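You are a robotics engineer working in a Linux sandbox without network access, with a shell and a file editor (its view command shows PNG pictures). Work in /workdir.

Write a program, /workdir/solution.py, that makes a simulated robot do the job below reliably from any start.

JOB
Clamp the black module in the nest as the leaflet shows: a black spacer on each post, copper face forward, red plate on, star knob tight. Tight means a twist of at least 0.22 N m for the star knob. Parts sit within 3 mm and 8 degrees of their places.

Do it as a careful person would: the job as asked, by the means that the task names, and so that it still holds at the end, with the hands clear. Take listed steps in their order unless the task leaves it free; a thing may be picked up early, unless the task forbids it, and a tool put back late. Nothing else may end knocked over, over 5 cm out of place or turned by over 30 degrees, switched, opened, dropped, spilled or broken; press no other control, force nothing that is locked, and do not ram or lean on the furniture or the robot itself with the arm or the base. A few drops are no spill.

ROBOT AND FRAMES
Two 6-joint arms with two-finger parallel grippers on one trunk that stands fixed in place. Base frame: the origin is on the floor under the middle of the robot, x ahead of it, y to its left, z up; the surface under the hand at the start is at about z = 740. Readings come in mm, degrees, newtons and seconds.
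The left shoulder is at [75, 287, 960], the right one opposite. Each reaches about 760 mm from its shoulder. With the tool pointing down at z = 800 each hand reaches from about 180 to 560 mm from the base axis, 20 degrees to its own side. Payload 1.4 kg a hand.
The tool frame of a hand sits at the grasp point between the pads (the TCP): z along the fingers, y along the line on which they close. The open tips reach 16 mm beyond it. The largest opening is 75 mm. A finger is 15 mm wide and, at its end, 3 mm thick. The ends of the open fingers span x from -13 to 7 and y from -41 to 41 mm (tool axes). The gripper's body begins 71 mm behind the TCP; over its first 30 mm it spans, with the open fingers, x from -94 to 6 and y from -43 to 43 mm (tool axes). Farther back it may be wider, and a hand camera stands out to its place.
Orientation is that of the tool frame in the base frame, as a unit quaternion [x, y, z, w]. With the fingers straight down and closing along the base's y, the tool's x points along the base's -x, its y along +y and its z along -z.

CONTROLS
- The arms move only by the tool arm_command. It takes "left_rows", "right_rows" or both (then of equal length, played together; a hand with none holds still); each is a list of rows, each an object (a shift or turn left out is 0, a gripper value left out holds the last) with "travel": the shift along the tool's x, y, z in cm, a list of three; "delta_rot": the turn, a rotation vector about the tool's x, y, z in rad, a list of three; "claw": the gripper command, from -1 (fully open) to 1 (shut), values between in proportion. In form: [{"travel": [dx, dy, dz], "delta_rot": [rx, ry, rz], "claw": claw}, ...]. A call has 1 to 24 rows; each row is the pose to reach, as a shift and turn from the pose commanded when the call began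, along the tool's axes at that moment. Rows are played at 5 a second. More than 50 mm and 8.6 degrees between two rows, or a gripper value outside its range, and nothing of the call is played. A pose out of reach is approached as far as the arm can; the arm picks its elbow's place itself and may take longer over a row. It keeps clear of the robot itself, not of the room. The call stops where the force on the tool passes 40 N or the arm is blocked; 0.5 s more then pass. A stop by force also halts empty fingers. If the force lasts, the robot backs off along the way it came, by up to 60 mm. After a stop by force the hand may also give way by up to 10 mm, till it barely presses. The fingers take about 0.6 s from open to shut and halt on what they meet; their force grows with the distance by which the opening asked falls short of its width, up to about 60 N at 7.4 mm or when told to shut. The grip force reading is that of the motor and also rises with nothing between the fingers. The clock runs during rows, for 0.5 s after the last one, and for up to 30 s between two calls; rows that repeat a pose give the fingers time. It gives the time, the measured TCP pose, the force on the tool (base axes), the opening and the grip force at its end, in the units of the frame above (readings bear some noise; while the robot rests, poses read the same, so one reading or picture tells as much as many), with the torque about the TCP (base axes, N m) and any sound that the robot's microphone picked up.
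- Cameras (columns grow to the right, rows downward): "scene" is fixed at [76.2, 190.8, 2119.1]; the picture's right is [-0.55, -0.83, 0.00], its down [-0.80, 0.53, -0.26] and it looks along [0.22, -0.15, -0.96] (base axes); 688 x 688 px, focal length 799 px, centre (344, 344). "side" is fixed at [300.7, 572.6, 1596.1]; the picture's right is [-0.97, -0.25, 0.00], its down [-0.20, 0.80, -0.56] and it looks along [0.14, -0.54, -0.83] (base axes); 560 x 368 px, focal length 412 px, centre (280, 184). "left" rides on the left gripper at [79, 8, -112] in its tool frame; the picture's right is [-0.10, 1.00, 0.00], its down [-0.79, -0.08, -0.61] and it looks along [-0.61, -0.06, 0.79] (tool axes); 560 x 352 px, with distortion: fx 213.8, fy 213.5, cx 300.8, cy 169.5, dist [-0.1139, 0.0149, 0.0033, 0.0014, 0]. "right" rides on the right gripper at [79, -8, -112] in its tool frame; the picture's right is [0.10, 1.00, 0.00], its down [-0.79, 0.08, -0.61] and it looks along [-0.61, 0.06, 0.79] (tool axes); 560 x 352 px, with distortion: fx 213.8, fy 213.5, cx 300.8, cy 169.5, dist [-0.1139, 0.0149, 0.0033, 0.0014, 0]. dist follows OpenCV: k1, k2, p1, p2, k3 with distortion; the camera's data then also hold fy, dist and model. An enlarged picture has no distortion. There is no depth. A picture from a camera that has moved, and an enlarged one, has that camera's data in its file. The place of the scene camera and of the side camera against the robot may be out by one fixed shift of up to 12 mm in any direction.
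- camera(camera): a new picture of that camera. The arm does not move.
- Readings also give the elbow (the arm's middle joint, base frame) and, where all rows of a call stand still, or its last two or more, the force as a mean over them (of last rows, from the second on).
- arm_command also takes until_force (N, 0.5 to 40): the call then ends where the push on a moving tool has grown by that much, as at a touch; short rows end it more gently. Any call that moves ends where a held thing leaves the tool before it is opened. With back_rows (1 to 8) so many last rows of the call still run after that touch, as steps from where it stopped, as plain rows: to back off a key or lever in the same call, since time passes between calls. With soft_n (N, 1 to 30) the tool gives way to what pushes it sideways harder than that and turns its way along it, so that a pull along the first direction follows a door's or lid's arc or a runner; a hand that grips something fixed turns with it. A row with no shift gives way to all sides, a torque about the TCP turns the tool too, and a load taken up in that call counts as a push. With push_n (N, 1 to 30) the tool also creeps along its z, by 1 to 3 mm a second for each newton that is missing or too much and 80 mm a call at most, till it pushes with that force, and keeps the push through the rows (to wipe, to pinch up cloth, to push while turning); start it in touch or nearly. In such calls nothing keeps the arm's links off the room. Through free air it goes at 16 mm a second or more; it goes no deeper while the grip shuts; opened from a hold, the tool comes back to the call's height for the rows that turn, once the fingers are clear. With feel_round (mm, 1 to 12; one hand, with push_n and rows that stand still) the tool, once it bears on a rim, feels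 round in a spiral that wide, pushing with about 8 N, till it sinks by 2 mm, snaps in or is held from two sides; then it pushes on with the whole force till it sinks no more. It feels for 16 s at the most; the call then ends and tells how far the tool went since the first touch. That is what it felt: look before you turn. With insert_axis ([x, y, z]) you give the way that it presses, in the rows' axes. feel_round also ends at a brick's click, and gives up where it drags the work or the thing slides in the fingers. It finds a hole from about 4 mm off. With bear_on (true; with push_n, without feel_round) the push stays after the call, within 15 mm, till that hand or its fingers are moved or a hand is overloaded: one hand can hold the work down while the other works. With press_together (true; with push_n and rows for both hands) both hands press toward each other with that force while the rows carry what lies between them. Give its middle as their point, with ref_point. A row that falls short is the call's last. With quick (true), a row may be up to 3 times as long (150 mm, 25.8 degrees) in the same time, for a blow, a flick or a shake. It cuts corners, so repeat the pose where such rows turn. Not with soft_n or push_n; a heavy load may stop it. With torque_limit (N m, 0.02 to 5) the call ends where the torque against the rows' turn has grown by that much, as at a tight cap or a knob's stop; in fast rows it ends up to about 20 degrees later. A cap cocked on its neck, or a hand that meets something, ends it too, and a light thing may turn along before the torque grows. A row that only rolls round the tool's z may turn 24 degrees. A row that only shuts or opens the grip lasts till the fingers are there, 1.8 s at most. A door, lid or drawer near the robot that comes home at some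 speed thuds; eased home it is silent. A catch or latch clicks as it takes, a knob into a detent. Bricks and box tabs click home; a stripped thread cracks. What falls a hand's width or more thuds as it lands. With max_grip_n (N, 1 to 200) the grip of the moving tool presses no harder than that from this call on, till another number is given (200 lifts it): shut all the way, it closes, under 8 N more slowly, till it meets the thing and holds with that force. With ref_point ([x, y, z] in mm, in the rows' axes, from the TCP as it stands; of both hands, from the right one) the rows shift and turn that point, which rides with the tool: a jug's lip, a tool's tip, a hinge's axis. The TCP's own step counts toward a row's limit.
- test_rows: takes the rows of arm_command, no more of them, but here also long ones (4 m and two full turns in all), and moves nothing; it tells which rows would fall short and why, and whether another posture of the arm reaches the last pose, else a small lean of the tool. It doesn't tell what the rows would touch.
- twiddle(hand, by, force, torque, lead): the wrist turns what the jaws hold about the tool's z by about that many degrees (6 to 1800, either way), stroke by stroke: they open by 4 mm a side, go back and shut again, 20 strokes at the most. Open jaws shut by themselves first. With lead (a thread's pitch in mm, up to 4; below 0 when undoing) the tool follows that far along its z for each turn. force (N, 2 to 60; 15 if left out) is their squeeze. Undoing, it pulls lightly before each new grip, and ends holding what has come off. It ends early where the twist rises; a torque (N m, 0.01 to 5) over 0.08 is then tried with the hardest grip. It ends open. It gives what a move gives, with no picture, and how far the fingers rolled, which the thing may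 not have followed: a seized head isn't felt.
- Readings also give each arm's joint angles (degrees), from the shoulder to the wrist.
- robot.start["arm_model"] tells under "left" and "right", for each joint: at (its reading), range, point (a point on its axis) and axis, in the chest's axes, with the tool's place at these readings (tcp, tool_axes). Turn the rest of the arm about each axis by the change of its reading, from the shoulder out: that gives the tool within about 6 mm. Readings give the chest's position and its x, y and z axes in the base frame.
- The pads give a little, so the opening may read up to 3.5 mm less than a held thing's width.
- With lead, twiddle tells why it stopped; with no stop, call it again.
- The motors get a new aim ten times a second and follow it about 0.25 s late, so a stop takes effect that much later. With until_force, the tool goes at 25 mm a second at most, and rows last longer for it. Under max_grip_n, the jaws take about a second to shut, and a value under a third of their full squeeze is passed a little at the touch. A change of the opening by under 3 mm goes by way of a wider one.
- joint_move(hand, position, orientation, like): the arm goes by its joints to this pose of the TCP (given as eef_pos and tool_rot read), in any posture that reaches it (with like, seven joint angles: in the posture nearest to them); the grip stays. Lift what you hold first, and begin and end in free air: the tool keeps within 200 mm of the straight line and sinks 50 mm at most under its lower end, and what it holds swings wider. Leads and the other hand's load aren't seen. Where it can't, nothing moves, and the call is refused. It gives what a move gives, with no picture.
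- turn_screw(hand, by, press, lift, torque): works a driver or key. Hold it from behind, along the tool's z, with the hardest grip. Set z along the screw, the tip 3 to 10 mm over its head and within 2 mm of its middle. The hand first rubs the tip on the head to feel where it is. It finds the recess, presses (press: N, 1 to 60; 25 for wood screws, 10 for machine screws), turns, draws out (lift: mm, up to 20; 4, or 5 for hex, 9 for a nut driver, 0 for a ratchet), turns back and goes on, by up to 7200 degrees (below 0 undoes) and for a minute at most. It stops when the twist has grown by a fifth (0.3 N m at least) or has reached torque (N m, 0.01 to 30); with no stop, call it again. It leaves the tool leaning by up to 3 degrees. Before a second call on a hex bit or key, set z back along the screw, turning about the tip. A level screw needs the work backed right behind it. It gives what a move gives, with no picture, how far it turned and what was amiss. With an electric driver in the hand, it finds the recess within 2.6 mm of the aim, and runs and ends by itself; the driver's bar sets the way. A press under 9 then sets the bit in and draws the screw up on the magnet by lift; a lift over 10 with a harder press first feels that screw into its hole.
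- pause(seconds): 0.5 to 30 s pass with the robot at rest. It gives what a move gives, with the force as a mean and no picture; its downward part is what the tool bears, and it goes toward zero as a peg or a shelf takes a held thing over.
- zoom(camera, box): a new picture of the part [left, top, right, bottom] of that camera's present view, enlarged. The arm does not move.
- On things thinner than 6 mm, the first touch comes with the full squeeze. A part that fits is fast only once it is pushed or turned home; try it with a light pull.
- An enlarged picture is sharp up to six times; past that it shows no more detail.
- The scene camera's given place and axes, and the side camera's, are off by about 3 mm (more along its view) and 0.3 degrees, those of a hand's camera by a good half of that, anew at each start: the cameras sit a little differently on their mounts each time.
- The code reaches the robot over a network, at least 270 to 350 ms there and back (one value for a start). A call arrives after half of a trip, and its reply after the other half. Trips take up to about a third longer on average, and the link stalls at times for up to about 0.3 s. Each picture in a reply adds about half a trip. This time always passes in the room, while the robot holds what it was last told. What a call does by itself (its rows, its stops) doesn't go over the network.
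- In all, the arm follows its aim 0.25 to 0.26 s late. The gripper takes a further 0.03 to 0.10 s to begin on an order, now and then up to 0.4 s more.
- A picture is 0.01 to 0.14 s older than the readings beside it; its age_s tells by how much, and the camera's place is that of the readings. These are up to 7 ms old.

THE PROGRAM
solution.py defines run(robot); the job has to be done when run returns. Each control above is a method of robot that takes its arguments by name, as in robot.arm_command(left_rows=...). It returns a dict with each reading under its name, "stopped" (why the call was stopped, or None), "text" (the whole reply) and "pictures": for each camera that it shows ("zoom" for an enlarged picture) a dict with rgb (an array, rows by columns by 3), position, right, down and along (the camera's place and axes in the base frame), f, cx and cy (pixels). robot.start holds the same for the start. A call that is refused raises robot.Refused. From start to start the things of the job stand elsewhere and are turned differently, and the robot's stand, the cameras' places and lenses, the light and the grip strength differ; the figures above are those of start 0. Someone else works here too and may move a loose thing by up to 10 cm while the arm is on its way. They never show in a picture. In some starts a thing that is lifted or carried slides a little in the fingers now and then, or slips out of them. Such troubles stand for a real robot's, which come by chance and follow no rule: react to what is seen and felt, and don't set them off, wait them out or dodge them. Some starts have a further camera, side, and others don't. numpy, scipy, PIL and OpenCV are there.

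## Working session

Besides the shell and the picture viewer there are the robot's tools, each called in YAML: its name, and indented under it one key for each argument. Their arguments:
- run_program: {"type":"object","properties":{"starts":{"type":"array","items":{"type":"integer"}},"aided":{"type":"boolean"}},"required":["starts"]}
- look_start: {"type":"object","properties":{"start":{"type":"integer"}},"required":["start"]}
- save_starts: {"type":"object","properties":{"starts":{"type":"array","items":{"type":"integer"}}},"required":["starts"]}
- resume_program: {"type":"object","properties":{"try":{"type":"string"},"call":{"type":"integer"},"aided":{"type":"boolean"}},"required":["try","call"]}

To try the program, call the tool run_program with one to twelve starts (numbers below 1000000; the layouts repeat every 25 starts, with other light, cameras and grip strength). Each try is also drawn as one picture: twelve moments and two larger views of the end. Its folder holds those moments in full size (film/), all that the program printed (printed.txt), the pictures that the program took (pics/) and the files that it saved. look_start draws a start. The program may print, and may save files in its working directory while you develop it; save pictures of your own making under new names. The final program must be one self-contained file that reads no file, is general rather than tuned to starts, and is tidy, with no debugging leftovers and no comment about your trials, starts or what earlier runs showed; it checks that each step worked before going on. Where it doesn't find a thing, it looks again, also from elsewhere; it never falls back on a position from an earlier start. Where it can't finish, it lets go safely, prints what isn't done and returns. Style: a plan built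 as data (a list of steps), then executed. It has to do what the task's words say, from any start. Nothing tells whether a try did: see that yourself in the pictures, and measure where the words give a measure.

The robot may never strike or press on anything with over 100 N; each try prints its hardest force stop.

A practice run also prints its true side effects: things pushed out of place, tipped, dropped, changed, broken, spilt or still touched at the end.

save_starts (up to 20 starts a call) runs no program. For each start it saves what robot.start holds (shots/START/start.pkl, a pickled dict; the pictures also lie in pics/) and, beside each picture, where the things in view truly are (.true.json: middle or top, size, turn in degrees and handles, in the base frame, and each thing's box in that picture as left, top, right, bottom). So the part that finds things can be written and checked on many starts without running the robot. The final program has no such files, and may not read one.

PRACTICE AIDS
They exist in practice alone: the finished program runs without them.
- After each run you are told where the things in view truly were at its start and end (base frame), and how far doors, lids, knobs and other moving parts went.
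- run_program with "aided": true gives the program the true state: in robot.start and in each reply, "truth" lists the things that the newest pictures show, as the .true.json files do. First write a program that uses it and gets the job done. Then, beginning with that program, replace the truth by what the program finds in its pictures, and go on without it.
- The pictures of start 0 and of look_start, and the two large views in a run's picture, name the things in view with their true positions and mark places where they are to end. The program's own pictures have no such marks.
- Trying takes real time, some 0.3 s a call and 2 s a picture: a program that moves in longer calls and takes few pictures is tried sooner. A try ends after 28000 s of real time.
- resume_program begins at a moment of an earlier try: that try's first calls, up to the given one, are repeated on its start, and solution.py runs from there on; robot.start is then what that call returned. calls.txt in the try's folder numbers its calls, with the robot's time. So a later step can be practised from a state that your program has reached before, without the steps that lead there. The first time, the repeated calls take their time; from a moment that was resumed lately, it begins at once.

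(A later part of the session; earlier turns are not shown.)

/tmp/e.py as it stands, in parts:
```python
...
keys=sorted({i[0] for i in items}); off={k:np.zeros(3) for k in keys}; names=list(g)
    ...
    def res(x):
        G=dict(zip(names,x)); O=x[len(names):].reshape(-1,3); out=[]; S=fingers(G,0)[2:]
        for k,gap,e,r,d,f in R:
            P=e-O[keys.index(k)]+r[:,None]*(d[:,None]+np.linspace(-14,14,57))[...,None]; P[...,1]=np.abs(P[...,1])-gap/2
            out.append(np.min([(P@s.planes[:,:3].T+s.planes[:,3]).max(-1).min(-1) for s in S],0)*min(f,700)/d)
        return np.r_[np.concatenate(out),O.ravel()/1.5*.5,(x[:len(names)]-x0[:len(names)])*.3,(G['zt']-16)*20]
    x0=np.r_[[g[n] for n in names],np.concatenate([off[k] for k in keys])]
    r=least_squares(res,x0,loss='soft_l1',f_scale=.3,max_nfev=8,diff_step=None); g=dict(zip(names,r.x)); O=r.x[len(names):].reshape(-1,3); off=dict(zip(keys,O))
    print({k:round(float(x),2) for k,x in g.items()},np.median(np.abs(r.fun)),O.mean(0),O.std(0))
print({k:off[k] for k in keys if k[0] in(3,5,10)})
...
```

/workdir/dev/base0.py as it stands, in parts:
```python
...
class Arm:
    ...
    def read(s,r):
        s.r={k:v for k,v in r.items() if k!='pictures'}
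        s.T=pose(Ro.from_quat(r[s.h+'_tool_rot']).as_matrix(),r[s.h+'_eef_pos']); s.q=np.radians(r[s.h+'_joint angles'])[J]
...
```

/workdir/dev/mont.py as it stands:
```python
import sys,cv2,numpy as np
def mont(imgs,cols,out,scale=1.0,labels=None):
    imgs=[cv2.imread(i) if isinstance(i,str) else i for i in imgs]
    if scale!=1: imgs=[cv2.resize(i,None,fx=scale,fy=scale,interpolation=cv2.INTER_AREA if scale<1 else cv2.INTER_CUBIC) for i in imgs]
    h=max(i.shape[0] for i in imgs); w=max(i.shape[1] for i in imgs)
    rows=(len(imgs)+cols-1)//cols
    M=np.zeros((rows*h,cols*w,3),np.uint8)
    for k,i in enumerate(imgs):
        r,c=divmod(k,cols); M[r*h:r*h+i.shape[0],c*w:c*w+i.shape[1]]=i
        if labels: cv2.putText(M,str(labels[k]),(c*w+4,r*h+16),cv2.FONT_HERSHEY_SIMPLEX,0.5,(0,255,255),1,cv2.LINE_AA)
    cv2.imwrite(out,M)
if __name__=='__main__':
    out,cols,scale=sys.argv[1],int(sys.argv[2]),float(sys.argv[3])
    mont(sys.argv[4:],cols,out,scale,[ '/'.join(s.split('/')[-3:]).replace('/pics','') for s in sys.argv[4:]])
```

View /tmp/m.png

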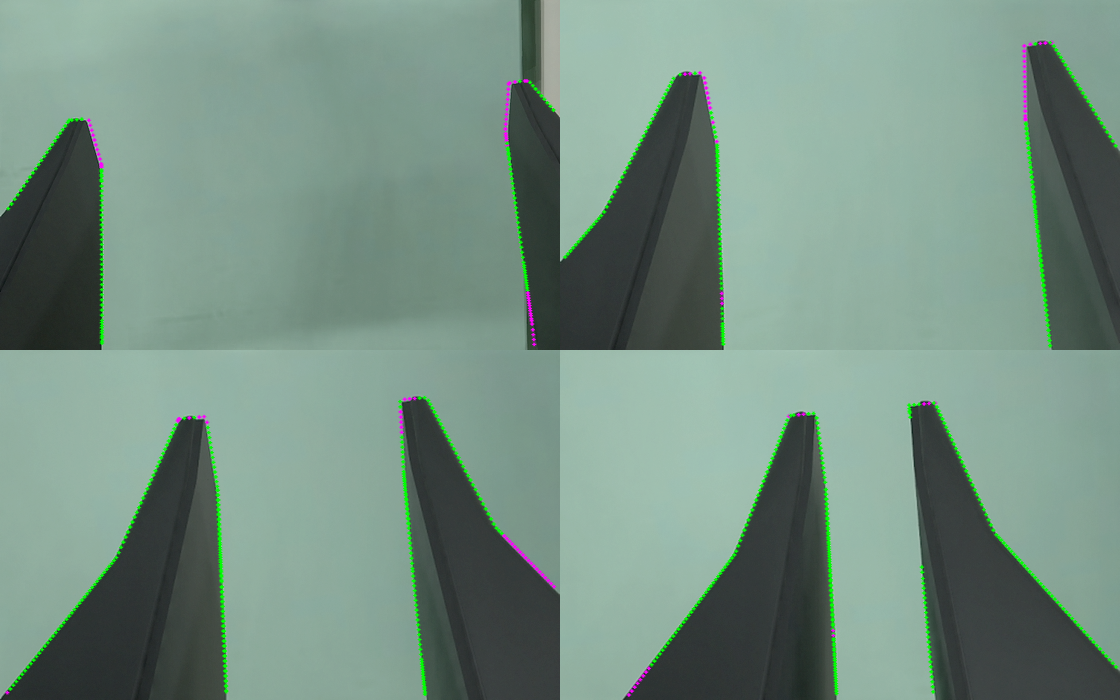

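```bash
cd /workdir; python3 - <<'E'
s=open('/tmp/e.py').read()
a=s.index("    r=least_squares"); b=s.index("    print({k:round")
s=s[:a]+'''    x=x0.copy(); own=np.concatenate([[keys.index(k)]*len(r) for k,gap,e,r,d,f in R]); n=len(own); P=len(names)
    for _ in range(3):
        r0=res(x); Jm=np.zeros((len(r0),len(x)))
        for j in range(P):
            y=x.copy(); y[j]+=.05; Jm[:,j]=(res(y)-r0)/.05
        for j in range(3):
            y=x.copy(); y[P+j::3]+=.05; d=(res(y)-r0)/.05; Jm[np.arange(n),P+3*own+j]=d[:n]
        Jm[n:n+3*len(keys),P:]=np.eye(3*len(keys))/3
        w=np.ones(len(r0)); w[:n]=1/(1+(r0[:n]/.4)**2)
        x-=np.linalg.solve((Jm.T*w)@Jm+np.eye(len(x))*.3,(Jm.T*w)@r0)
    class r: fun=r0
    g=dict(zip(names,x)); O=x[P:].reshape(-1,3); off=dict(zip(keys,O))
'''+s[b:]
s=s.replace("(G['zt']-16)*20]","(G['zt']-16)*20,(G['xf']-6)*3]").replace("(x[:len(names)]-x0[:len(names)])*.3","(x[:len(names)]-x0[:len(names)])*1")
open('/tmp/e.py','w').write(s)
E
time python3 /tmp/e.py
```

```text
{'xf': 5.88, 'xf2': 5.77, 'xf3': 6.1, 'zt': 16.0, 't0': 2.49, 't1': 2.99, 'z2': -11.01, 't2': 7.51, 't3': 24.28, 'xb': -5.5, 'xb1': -13.73, 'xb2': -28.11, 'i0': 0.02, 'i2': 0.31, 'i3': 5.31, 'c': 0.67} 0.1780323681080454 [ 0.04  0.21 -1.13] [1.31 1.15 1.2 ]
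{'xf': 5.73, 'xf2': 5.64, 'xf3': 6.01, 'zt': 15.97, 't0': 2.6, 't1': 3.04, 'z2': -11.2, 't2': 7.61, 't3': 24.26, 'xb': -5.49, 'xb1': -14.22, 'xb2': -28.23, 'i0': -0.02, 'i2': 0.35, 'i3': 5.43, 'c': 0.51} 0.12175340267161347 [ 0.29  0.19 -1.54] [1.38 1.19 1.58]
{'xf': 5.47, 'xf2': 5.46, 'xf3': 5.93, 'zt': 15.97, 't0': 2.73, 't1': 3.01, 'z2': -11.14, 't2': 7.63, 't3': 24.24, 'xb': -5.53, 'xb1': -14.53, 'xb2': -28.29, 'i0': -0.04, 'i2': 0.33, 'i3': 5.33, 'c': 0.25} 0.12481966388050371 [ 0.46  0.2  -1.72] [1.41 1.19 1.64]
{(3, 'left'): array([ 1.6 ,  1.07, -1.79]), (3, 'right'): array([-1.48, -0.84,  1.15]), (5, 'left'): array([ 0.94,  2.03, -1.61]), (5, 'right'): array([-1.36,  0.89, -0.98]), (10, 'left'): array([-0.84, -1.07, -3.97]), (10, 'right'): array([ 1.35, -0.62, -0.82])}
real	0m31.472s
user	0m31.171s
sys	0m0.752s
```

View /tmp/m.png

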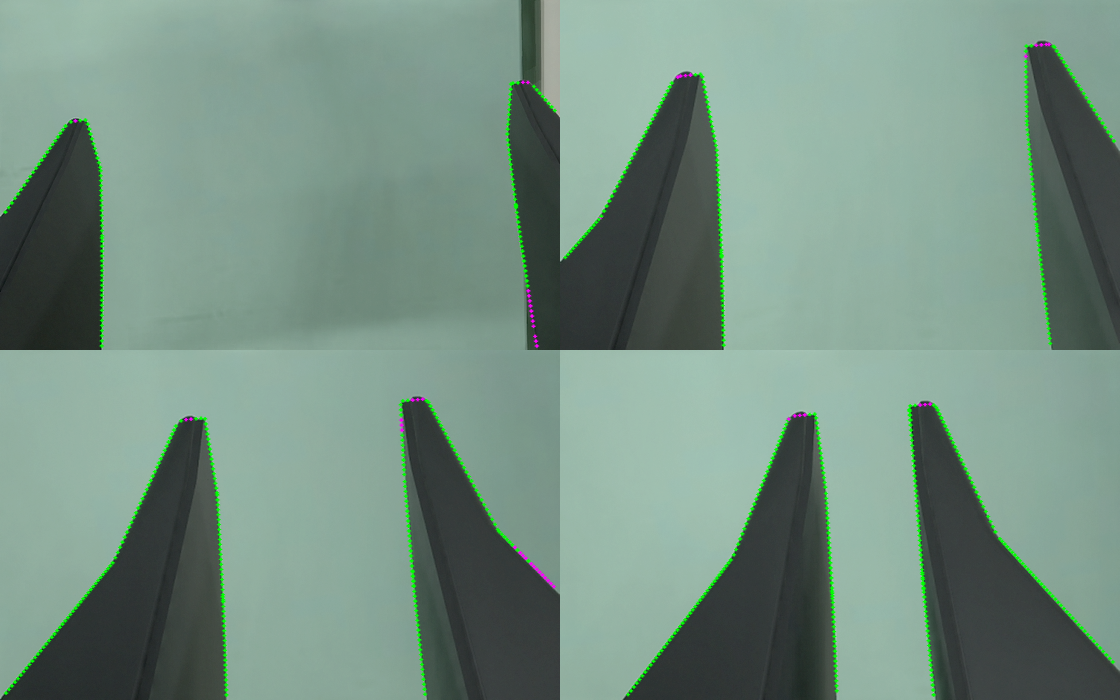

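```bash
cd /workdir; ls; ls src dev runs shots; wc -l src/* dev/*.py; cat src/10_geometry.py src/20_shapes.py
```

```text
build.py
dev
pics
runs
shots
solution.py
src
start0
dev:
ba.py
base0.py
cam.py
kin.py
lib.py
mont.py

runs:
002_start5
003_start5
004_start3
005_start3
006_start5
007_start10

shots:
0
1
10
11
12
13
14
2
3
4
5
6
7
8
9

src:
10_geometry.py
20_shapes.py
30_vision.py
   79 src/10_geometry.py
   59 src/20_shapes.py
  174 src/30_vision.py
   25 dev/ba.py
   78 dev/base0.py
   14 dev/cam.py
   11 dev/kin.py
   29 dev/lib.py
   14 dev/mont.py
  483 total
import itertools

import cv2
import numpy as np
from scipy.ndimage import maximum_filter
from scipy.spatial import ConvexHull
from scipy.spatial.transform import Rotation

DEG = np.pi / 180
TABLE_Z = 740.0


class Trouble(Exception):
    """A step did not work; the text says what was seen or felt."""


# ---------------------------------------------------------------- poses (4 x 4, mm)

def rot(vector):
    return cv2.Rodrigues(np.asarray(vector, float))[0]


def rotvec(R):
    return Rotation.from_matrix(R).as_rotvec()


def pose(R=np.eye(3), t=(0, 0, 0)):
    T = np.eye(4)
    T[:3, :3], T[:3, 3] = R, t
    return T


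def shift(x=0.0, y=0.0, z=0.0):
    return pose(t=(x, y, z))


def upright(x, y, z, yaw):
    return pose(rot([0, 0, yaw]), (x, y, z))


def inv(T):
    return pose(T[:3, :3].T, -T[:3, :3].T @ T[:3, 3])


def apply(T, points):
    return np.asarray(points, float) @ T[:3, :3].T + T[:3, 3]


def nudge(six):
    """The pose with this shift and rotation vector."""
    return pose(rot(six[3:]), six[:3])


def between(A, B):
    """Shift and rotation vector from pose A to pose B, in A's axes."""
    D = inv(A) @ B
    return np.r_[D[:3, 3], rotvec(D[:3, :3])]


def yaw_of(T):
    return np.arctan2(T[1, 0] - T[0, 1], T[0, 0] + T[1, 1])


def tilt_of(T):
    return np.arccos(np.clip(T[2, 2], -1, 1))


def wrap(angle, period=2 * np.pi):
    return (angle + period / 2) % period - period / 2


def norm(v):
    return float(np.linalg.norm(v))


def spread(mm, degrees):
    """Standard deviations of a pose; each argument is one number or three."""
    return np.r_[np.broadcast_to(mm, 3), np.broadcast_to(degrees, 3) * DEG].astype(float)


# ---------------------------------------------------------------- shapes

GREEN, GREY, BLACK, YELLOW, RED, WHITE, COPPER, UNKNOWN = range(8)
TYPICAL_RGB = np.array([[100, 140, 110], [120, 124, 120], [10, 10, 10], [140, 140, 20],
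                        [160, 35, 25], [190, 192, 188], [130, 75, 35], [0, 0, 0]], float)


class Solid:
    """A convex piece of one colour, perhaps with round holes (x, y, radius) along z."""

    def __init__(self, points, colour, holes=(), traced=True):
        points = np.asarray(points, float)
        hull = ConvexHull(points)
        self.planes = np.unique(hull.equations.round(6), axis=0)
        self.colour, self.holes, self.points = colour, holes, points[hull.vertices]
        self.middle = (points.min(0) + points.max(0)) / 2
        self.radius = np.linalg.norm(points - self.middle, axis=1).max()
        edges = [points[np.delete(hull.simplices[i], k)]
                 for i, near in enumerate(hull.neighbors) for k, j in enumerate(near)
                 if i < j and hull.equations[i, :3] @ hull.equations[j, :3] < 0.9999]
        for x, y, radius in holes:
            for z in (points[:, 2].min(), points[:, 2].max()):
                rim = np.array([(u, v, z) for u, v in circle(x, y, radius, 16)])
                edges += list(np.stack([rim, np.roll(rim, 1, 0)], 1))
        self.edges = np.array(edges if traced else np.zeros((0, 2, 3)))

    def depth(self, eye, rays):
        """How far along each ray from the eye the solid begins (inf where it is missed)."""
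        out = np.full(len(rays), np.inf)
        to = self.middle - eye
        near = np.flatnonzero(to @ to - (rays @ to) ** 2 / (rays ** 2).sum(1) < self.radius ** 2)
        slope = rays[near] @ self.planes[:, :3].T
        slope[np.abs(slope) < 1e-12] = 1e-12
        cut = -(self.planes[:, :3] @ eye + self.planes[:, 3]) / slope
        enter = np.where(slope < 0, cut, -1e9).max(1)
        leave = np.where(slope > 0, cut, 1e9).min(1)
        hit = (enter < leave) & (enter > 0)
        for x, y, radius in self.holes:
            off = [np.linalg.norm(eye[:2] + rays[near, :2] * t[:, None] - (x, y), axis=1)
                   for t in (enter, leave)]
            hit &= np.maximum(*off) > radius
        out[near[hit]] = enter[hit]
        return out


def circle(x, y, radius, count=24):
    angles = np.arange(count) * 2 * np.pi / count
    radius = radius * (1 + (np.pi / count) ** 2 / 3)
    return np.c_[x + radius * np.cos(angles), y + radius * np.sin(angles)]


def prism(outline, z0, z1, colour, **more):
    return Solid([(x, y, z) for x, y in outline for z in (z0, z1)], colour, **more)


def box(xs, ys, zs, colour, **more):
    return Solid(list(itertools.product(xs, ys, zs)), colour, **more)
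```

```bash
cd /workdir; cat src/30_vision.py; cat dev/lib.py dev/base0.py
```

```text
# ---------------------------------------------------------------- fitting shapes to pictures

class View:
    """An undistorted picture and the pose of its camera."""

    def __init__(self, picture, T=None):
        self.rgb = np.asarray(picture["rgb"], np.float32)
        self.f, self.centre = float(picture["f"]), np.array([picture["cx"], picture["cy"]], float)
        self.size = np.array(self.rgb.shape[1::-1])
        axes = np.array([picture["right"], picture["down"], picture["along"]], float).T
        self.given = pose(Rotation.from_matrix(axes).as_matrix(), picture["position"])
        self.T = self.given if T is None else T

    def project(self, points):
        local = apply(inv(self.T), points)
        return self.centre + self.f * local[..., :2] / np.maximum(local[..., 2:], 1e-3)

    def rays(self, pixels):
        flat = (np.asarray(pixels, float) - self.centre) / self.f
        return np.concatenate([flat, np.ones_like(flat[..., :1])], -1) @ self.T[:3, :3].T

    def inside(self, pixels, margin=0):
        return ((pixels > margin) & (pixels < self.size - margin)).all(-1)

    def sample(self, pixels, image=None):
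        grid = (np.asarray(pixels) - 0.5).astype(np.float32)
        flat = grid.reshape(-1, grid.shape[-2], 2)
        out = cv2.remap(self.rgb if image is None else image, flat[..., 0], flat[..., 1],
                        cv2.INTER_LINEAR, borderMode=cv2.BORDER_REPLICATE)
        return out.reshape(grid.shape[:-1] + out.shape[2:])

    def cast(self, pixels, scene):
        """Colour, depth and solid that each pixel should show; a scene lists (solids, pose)."""
        rays, eye = self.rays(pixels), self.T[:3, 3]
        colour, depth = np.full(len(rays), GREEN), np.full(len(rays), np.inf)
        owner = np.full(len(rays), -1)
        count = 0
        for solids, T in scene:
            local_eye, local_rays = apply(inv(T), eye), rays @ T[:3, :3]
            for solid in solids:
                d = solid.depth(local_eye, local_rays)
                nearer = d < depth
                colour[nearer], depth[nearer], owner[nearer] = solid.colour, d[nearer], count
                count += 1
        return colour, depth, owner


def chroma(rgb):
    return rgb / (rgb.sum(-1, keepdims=True) + 30)- rgb.mean(-1, keepdims=True) / (rgb.sum(-1, keepdims=True) + 30)


def edge_keys(colour_a, colour_b):
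    """Weights on (log brightness, chroma) that make the step from colour a to b about +1."""
    step = chroma(TYPICAL_RGB[colour_b]) - chroma(TYPICAL_RGB[colour_a])
    keys = np.c_[np.zeros(len(step)), step / np.maximum((step ** 2).sum(1, keepdims=True), 1e-9)]
    dark = (colour_a == BLACK) | (colour_b == BLACK)
    keys[dark] = 0
    keys[dark, 0] = np.where(colour_a[dark] == BLACK, 1, -1)
    return keys


def features(rgb):
    return np.concatenate([np.log(rgb.max(-1, keepdims=True) + 25), chroma(rgb)], -1)


class Outline:
    """Points on the edges of a body where a view should show a change of colour."""

    def __init__(self, view, solids, T, others, spacing=5.0, margin=4.0):
        ends = np.concatenate([s.edges for s in solids])
        owner = np.concatenate([[i] * len(s.edges) for i, s in enumerate(solids)])
        ahead = (apply(inv(view.T) @ T, ends)[..., 2] > 20).all(1)
        ends, owner = ends[ahead], owner[ahead]
        drawn = view.project(apply(T, ends))
        length = np.linalg.norm(drawn[:, 1] - drawn[:, 0], axis=1)
        total = np.r_[0, np.cumsum(np.minimum(length, 800))]
        marks = np.arange(spacing / 2, total[-1], spacing)
        edge = np.searchsorted(total, marks) - 1
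        part = ((marks - total[edge]) / np.diff(total)[edge])[:, None]
        points = ends[edge, 0] * (1 - part) + ends[edge, 1] * part
        along = (drawn[edge, 1] - drawn[edge, 0]) / length[edge, None]
        pixels = view.project(apply(T, points))
        keep = view.inside(pixels, margin)
        points, along, pixels, owner = points[keep], along[keep], pixels[keep], owner[edge][keep]
        normals = along[:, ::-1] * (1, -1)
        probes = pixels[:, None] + normals[:, None] * np.array([-margin, -0.3, 0.3, margin])[:, None]
        colour, depth, seen = (a.reshape(-1, 4) for a in view.cast(probes.reshape(-1, 2), [(solids, T)] + list(others)))
        own_depth = apply(inv(view.T) @ T, points)[:, 2]
        keep = ((seen[:, 1] == owner) != (seen[:, 2] == owner)) & (depth[:, 1:3].min(1) > own_depth - 4)
        keep &= (colour[:, 0] == colour[:, 1]) & (colour[:, 2] == colour[:, 3]) & (colour[:, 1] != colour[:, 2])
        keep &= (colour != UNKNOWN).all(1) & ~np.isin(colour, (GREY, WHITE)).all(1)
        self.view, self.points, self.normals = view, points[keep], normals[keep]
        self.colours = colour[keep, 1:3]
        self.keys = edge_keys(*self.colours.T)
        self.owner = owner[keep]

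    def measure(self, T, reach):
        """How far (px) the picture's edge lies from each point, and its strength."""
        steps = np.arange(-reach - 4, reach + 5)
        pixels = self.view.project(apply(T, self.points))
        line = pixels[:, None] + self.normals[:, None] * steps[:, None]
        along = self.normals[:, None, ::-1] * (1.5, -1.5)
        rgb = sum(self.view.sample(line + k * along) for k in (-1, 0, 1)) / 3
        level = np.einsum("nkc,nc->nk", features(rgb), self.keys)
        rise = (level[:, 4:] + level[:, 3:-1] - level[:, 1:-3] - level[:, :-4])[:, 2:-2] / 2
        peak = rise >= maximum_filter(rise, (1, 3))
        merit = np.minimum(rise, 0.6) * peak * (1 - 0.4 * np.abs(steps[4:-4]) / reach)
        best, rows = merit.argmax(1), np.arange(len(rgb))
        window = rgb[rows[:, None], best[:, None] + np.arange(1, 8)]
        change = np.diff(window, axis=1)
        slope = np.maximum(np.einsum("nkc,nc->nk", change, change[:, 1:-1].sum(1)), 0) ** 2 + 1e-9
        offset = steps[4:-4][best] + slope @ (np.arange(6) - 2.5) / slope.sum(1)
        return offset, (rise * peak)[rows, best]

    def slopes(self, T):
        """Pixels that each point moves across its edge for a nudge of the body."""
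        M = inv(self.view.T) @ T
        local = apply(M, self.points)
        across = np.c_[self.normals, -(self.normals * local[:, :2]).sum(1) / local[:, 2]]
        across = (across * self.view.f / local[:, 2:]) @ M[:3, :3]
        return np.c_[across, np.cross(self.points, across)]


class Fit:
    """A body's pose, refined from a guess with given spread until its edges match the views."""

    def __init__(self, views, solids, guess, sigma, others=(), start=None, reaches=(12, 6, 3, 3)):
        self.T = guess if start is None else start
        self.share, self.count, self.sigma = 0.0, 0, sigma
        for reach in reaches:
            self.outlines = [o for o in (Outline(v, solids, self.T, others) for v in views) if len(o.points)]
            if not self.outlines:
                self.share, self.count = 0.0, 0
                return
            offset, strength = map(np.concatenate, zip(*(o.measure(self.T, reach) for o in self.outlines)))
            J = np.concatenate([o.slopes(self.T) for o in self.outlines])
            trust = np.clip((strength - 0.15) / 0.3, 0, 1)
            step, prior = np.zeros(6), between(guess, self.T)
            for scale in np.geomspace(reach, max(0.6, reach / 6), 8):
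                weight = trust / (1 + ((offset - J @ step) / scale) ** 2) ** 2 / (2.5 * scale) ** 2
                H = (J.T * weight) @ J + np.diag(sigma ** -2.0)
                step = np.linalg.solve(H, (J.T * weight) @ offset - prior / sigma ** 2)
            self.T = self.T @ nudge(step)
        self.miss = offset - J @ step
        self.good = (np.abs(self.miss) < 1.5) & (strength > 0.25)
        self.count, self.share = int(self.good.sum()), float(self.good.mean())
        self.sigma = np.sqrt(np.diag(np.linalg.inv(H)))


def sweep(view, solids, guesses, others=(), reach=40):
    """Of the guessed poses, each slid across the picture by up to reach px, the best match."""
    cell = max(1, int(np.ceil(reach / 24)))
    level = cv2.GaussianBlur(features(view.rgb), (0, 0), 0.8 * cell + 0.5)
    gain = 2.5 * (0.8 * cell + 0.8)
    du, dv = np.gradient(level * gain, axis=(1, 0))
    steps = np.arange(-reach, reach + 1, cell)
    slides = np.stack(np.meshgrid(steps, steps), -1).reshape(-1, 2)
    best = (-1.0, guesses[0])
    for T in guesses:
        outline = Outline(view, solids, T, others, spacing=4.0 * cell + 2, margin=2.0)
        if len(outline.points) < 8:
            continue
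        pixels = view.project(apply(T, outline.points))[:, None] + slides
        rise = (np.einsum("nkc,nc->nk", view.sample(pixels, du), outline.keys * outline.normals[:, :1])
                + np.einsum("nkc,nc->nk", view.sample(pixels, dv), outline.keys * outline.normals[:, 1:]))
        score = (np.clip(rise, -0.2, 0.6) * view.inside(pixels)).mean(0) / 0.6
        if score.max() > best[0]:
            middle = apply(T, outline.points.mean(0))
            depth = apply(inv(view.T), middle)[2]
            move = view.T[:3, :2] @ slides[score.argmax()] * depth / view.f
            best = (float(score.max()), shift(*move) @ T)
    return best[1], best[0]

import glob,os,sys,pickle,json,time
_src=''.join(open(f).read() for f in sorted(glob.glob('/workdir/src/*.py')))
exec(compile(_src,'/workdir/build.py','exec'))
open('/workdir/build.py','w').write(_src)
sys.path.insert(0,'/workdir/dev')
from mont import mont
np.set_printoptions(suppress=True,precision=2,linewidth=170)
def load(path):
    p=json.load(open(path.replace('.png','.json')))
    p['rgb']=cv2.imread(path)[:,:,::-1].copy()
    return p
def draw(view,fits=(),k=2,gamma=.7,wire=()):
    im=cv2.resize((255*(view.rgb[:,:,::-1]/255)**gamma).astype(np.uint8),None,fx=k,fy=k,interpolation=cv2.INTER_CUBIC)
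    for solids,T in wire:
        for s in solids:
            for e in s.edges:
                if (apply(inv(view.T)@T,e)[:,2]<10).any(): continue
                a,b=np.clip((view.project(apply(T,e))*k-.5)*16,-1e6,1e6).astype(int)
                cv2.line(im,tuple(map(int,a)),tuple(map(int,b)),(255,255,0),1,cv2.LINE_AA,4)
    for f in fits:
        i=0
        for o in f.outlines:
            n=len(o.points)
            if o.view is view:
                for p,g in zip(view.project(apply(f.T,o.points)),f.good[i:i+n]):
                    cv2.circle(im,tuple(int(x) for x in (p*k-.5)*16),20,(0,255,0) if g else (255,0,255),-1,cv2.LINE_AA,4)
            i+=n
    return im
def Tread(r,h): return pose(Rotation.from_quat(r[h+'_tool_rot']).as_matrix(),r[h+'_eef_pos'])
import numpy as np, cv2, pickle, time
from scipy.spatial.transform import Rotation as Ro
np.set_printoptions(suppress=True,precision=2,linewidth=160)
def rot(v): return cv2.Rodrigues(np.asarray(v,float))[0]
def rotvec(R): return Ro.from_matrix(R).as_rotvec()
def pose(R=None,t=(0,0,0)):
    T=np.eye(4); T[:3,:3]=np.eye(3) if R is None else R; T[:3,3]=t; return T
def inv(T): return pose(T[:3,:3].T,-T[:3,:3].T@T[:3,3])
DOWN=np.diag([-1.,1,-1])
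def aim(p,yaw,tilt):
    return pose(rot([0,0,np.radians(yaw)])@rot([0,-np.radians(tilt),0])@DOWN,p)
J=[0,1,3,4,5,6]
class Chain:
    def __init__(s,m,chest):
        s.axis=np.array([m['axis'][i] for i in J],float); s.axis/=np.linalg.norm(s.axis,axis=1)[:,None]
        s.point=np.array([m['point'][i] for i in J],float)+chest
        s.at=np.radians([m['at'][i] for i in J]); s.range=np.radians([m['range'][i] for i in J])
        u,_,v=np.linalg.svd(np.array(m['tool_axes']).T)
        s.tool=pose(u@v,np.array(m['tcp'])+chest)
    def fk(s,q,jac=False):
        R=np.eye(3); t=np.zeros(3); A=[];P=[]
        for a,p,d in zip(s.axis,s.point,q-s.at):
            A.append(R@a);P.append(R@p+t)
            Ri=rot(a*d); t=t+R@(p-Ri@p); R=R@Ri
        T=pose(R,t)@s.tool
        if not jac: return T
        A=np.array(A);P=np.array(P)
        return T,np.vstack([np.cross(A,T[:3,3]-P).T,A.T])
    def ik(s,T,q,n=40):
        q=q.copy(); W=np.array([1,1,1,200,200,200.])
        for _ in range(n):
            F,Jc=s.fk(q,True); e=np.r_[T[:3,3]-F[:3,3],rotvec(T[:3,:3]@F[:3,:3].T)]*W
            if np.abs(e).max()<1e-3: return q
            Jw=Jc*W[:,None]; d=np.linalg.solve(Jw.T@Jw+np.eye(6)*4,Jw.T@e); d*=min(1,.4/np.abs(d).max())
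            q=np.clip(q+d,s.range[:,0],s.range[:,1])
        return q if np.abs(e).max()<.05 else None
class Arm:
    def __init__(s,robot,h):
        s.robot=robot; s.h=h; s.ch=Chain(robot.start['arm_model'][h],np.array(robot.start['chest position']))
        s.read(robot.start); s.cmd=s.T.copy(); s.qc=s.ch.ik(s.cmd,s.q); s.log=[]
    def read(s,r):
        s.r={k:v for k,v in r.items() if k!='pictures'}
        s.T=pose(Ro.from_quat(r[s.h+'_tool_rot']).as_matrix(),r[s.h+'_eef_pos']); s.q=np.radians(r[s.h+'_joint angles'])[J]
    def play(s,Ts,claw=None,**k):
        out=[]; last=s.cmd
        for T in Ts:
            D=inv(last)@T; rv=rotvec(D[:3,:3]); n=max(1,int(np.ceil(max(np.linalg.norm(D[:3,3])/45,np.degrees(np.linalg.norm(rv))/8))))
            out+=[last@pose(rot(rv*a),D[:3,3]*a) for a in np.linspace(0,1,n+1)[1:]]; last=T
        Ts=out
        for i in range(0,len(Ts),24):
            rows=[]
            for T in Ts[i:i+24]:
                D=inv(s.cmd)@T
                rows.append({'travel':list(map(float,D[:3,3]/10)),'delta_rot':list(map(float,rotvec(D[:3,:3])))})
                if claw is not None: rows[-1]['claw']=claw
            r=s.robot.arm_command(**{s.h+'_rows':rows},**k); s.cmd=T.copy(); s.read(r)
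            q=s.ch.ik(T,s.qc); s.qc=q if q is not None else s.q
            s.log.append(dict(cmd=T,qc=s.qc,r=s.r,n=len(rows)))
            if r['stopped']: print('stopped',r['stopped']); break
        return r
    def joints(s,q,step=30,**k):
        qs=[s.qc+(q-s.qc)*a for a in np.linspace(0,1,21)]; Ts=[s.ch.fk(x) for x in qs]
        m=max(max(np.linalg.norm(a[:3,3]-b[:3,3])/step,np.degrees(np.linalg.norm(rotvec(a[:3,:3].T@b[:3,:3])))/7) for a,b in zip(Ts,Ts[1:]))
        n=max(1,int(np.ceil(m*20)))
        return s.play([s.ch.fk(s.qc+(q-s.qc)*a) for a in np.linspace(0,1,n+1)[1:]],**k)
    def goto(s,T,**k):
        q=s.ch.ik(T,s.qc)
        if q is None: print('no ik'); return None
        return s.joints(q,**k)
    def line(s,T,step=30,**k):
        D=inv(s.cmd)@T; rv=rotvec(D[:3,:3]); n=max(1,int(np.ceil(max(np.linalg.norm(D[:3,3])/step,np.degrees(np.linalg.norm(rv))/7))))
        return s.play([s.cmd@pose(rot(rv*a),D[:3,3]*a) for a in np.linspace(0,1,n+1)[1:]],**k)
    def sync(s,T):
        r=s.robot.joint_move(hand=s.h,position=list(map(float,T[:3,3])),orientation=list(map(float,Ro.from_matrix(T[:3,:3]).as_quat())))
        s.read(r); s.cmd=T.copy(); s.qc=s.ch.ik(T,s.q)
def proj(p,X):
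    d=np.array(X,float)-p['position']
    return np.array([p['cx']+p['f']*d@p['right']/(d@p['along']), p['cy']+p['f']*d@p['down']/(d@p['along'])])
```

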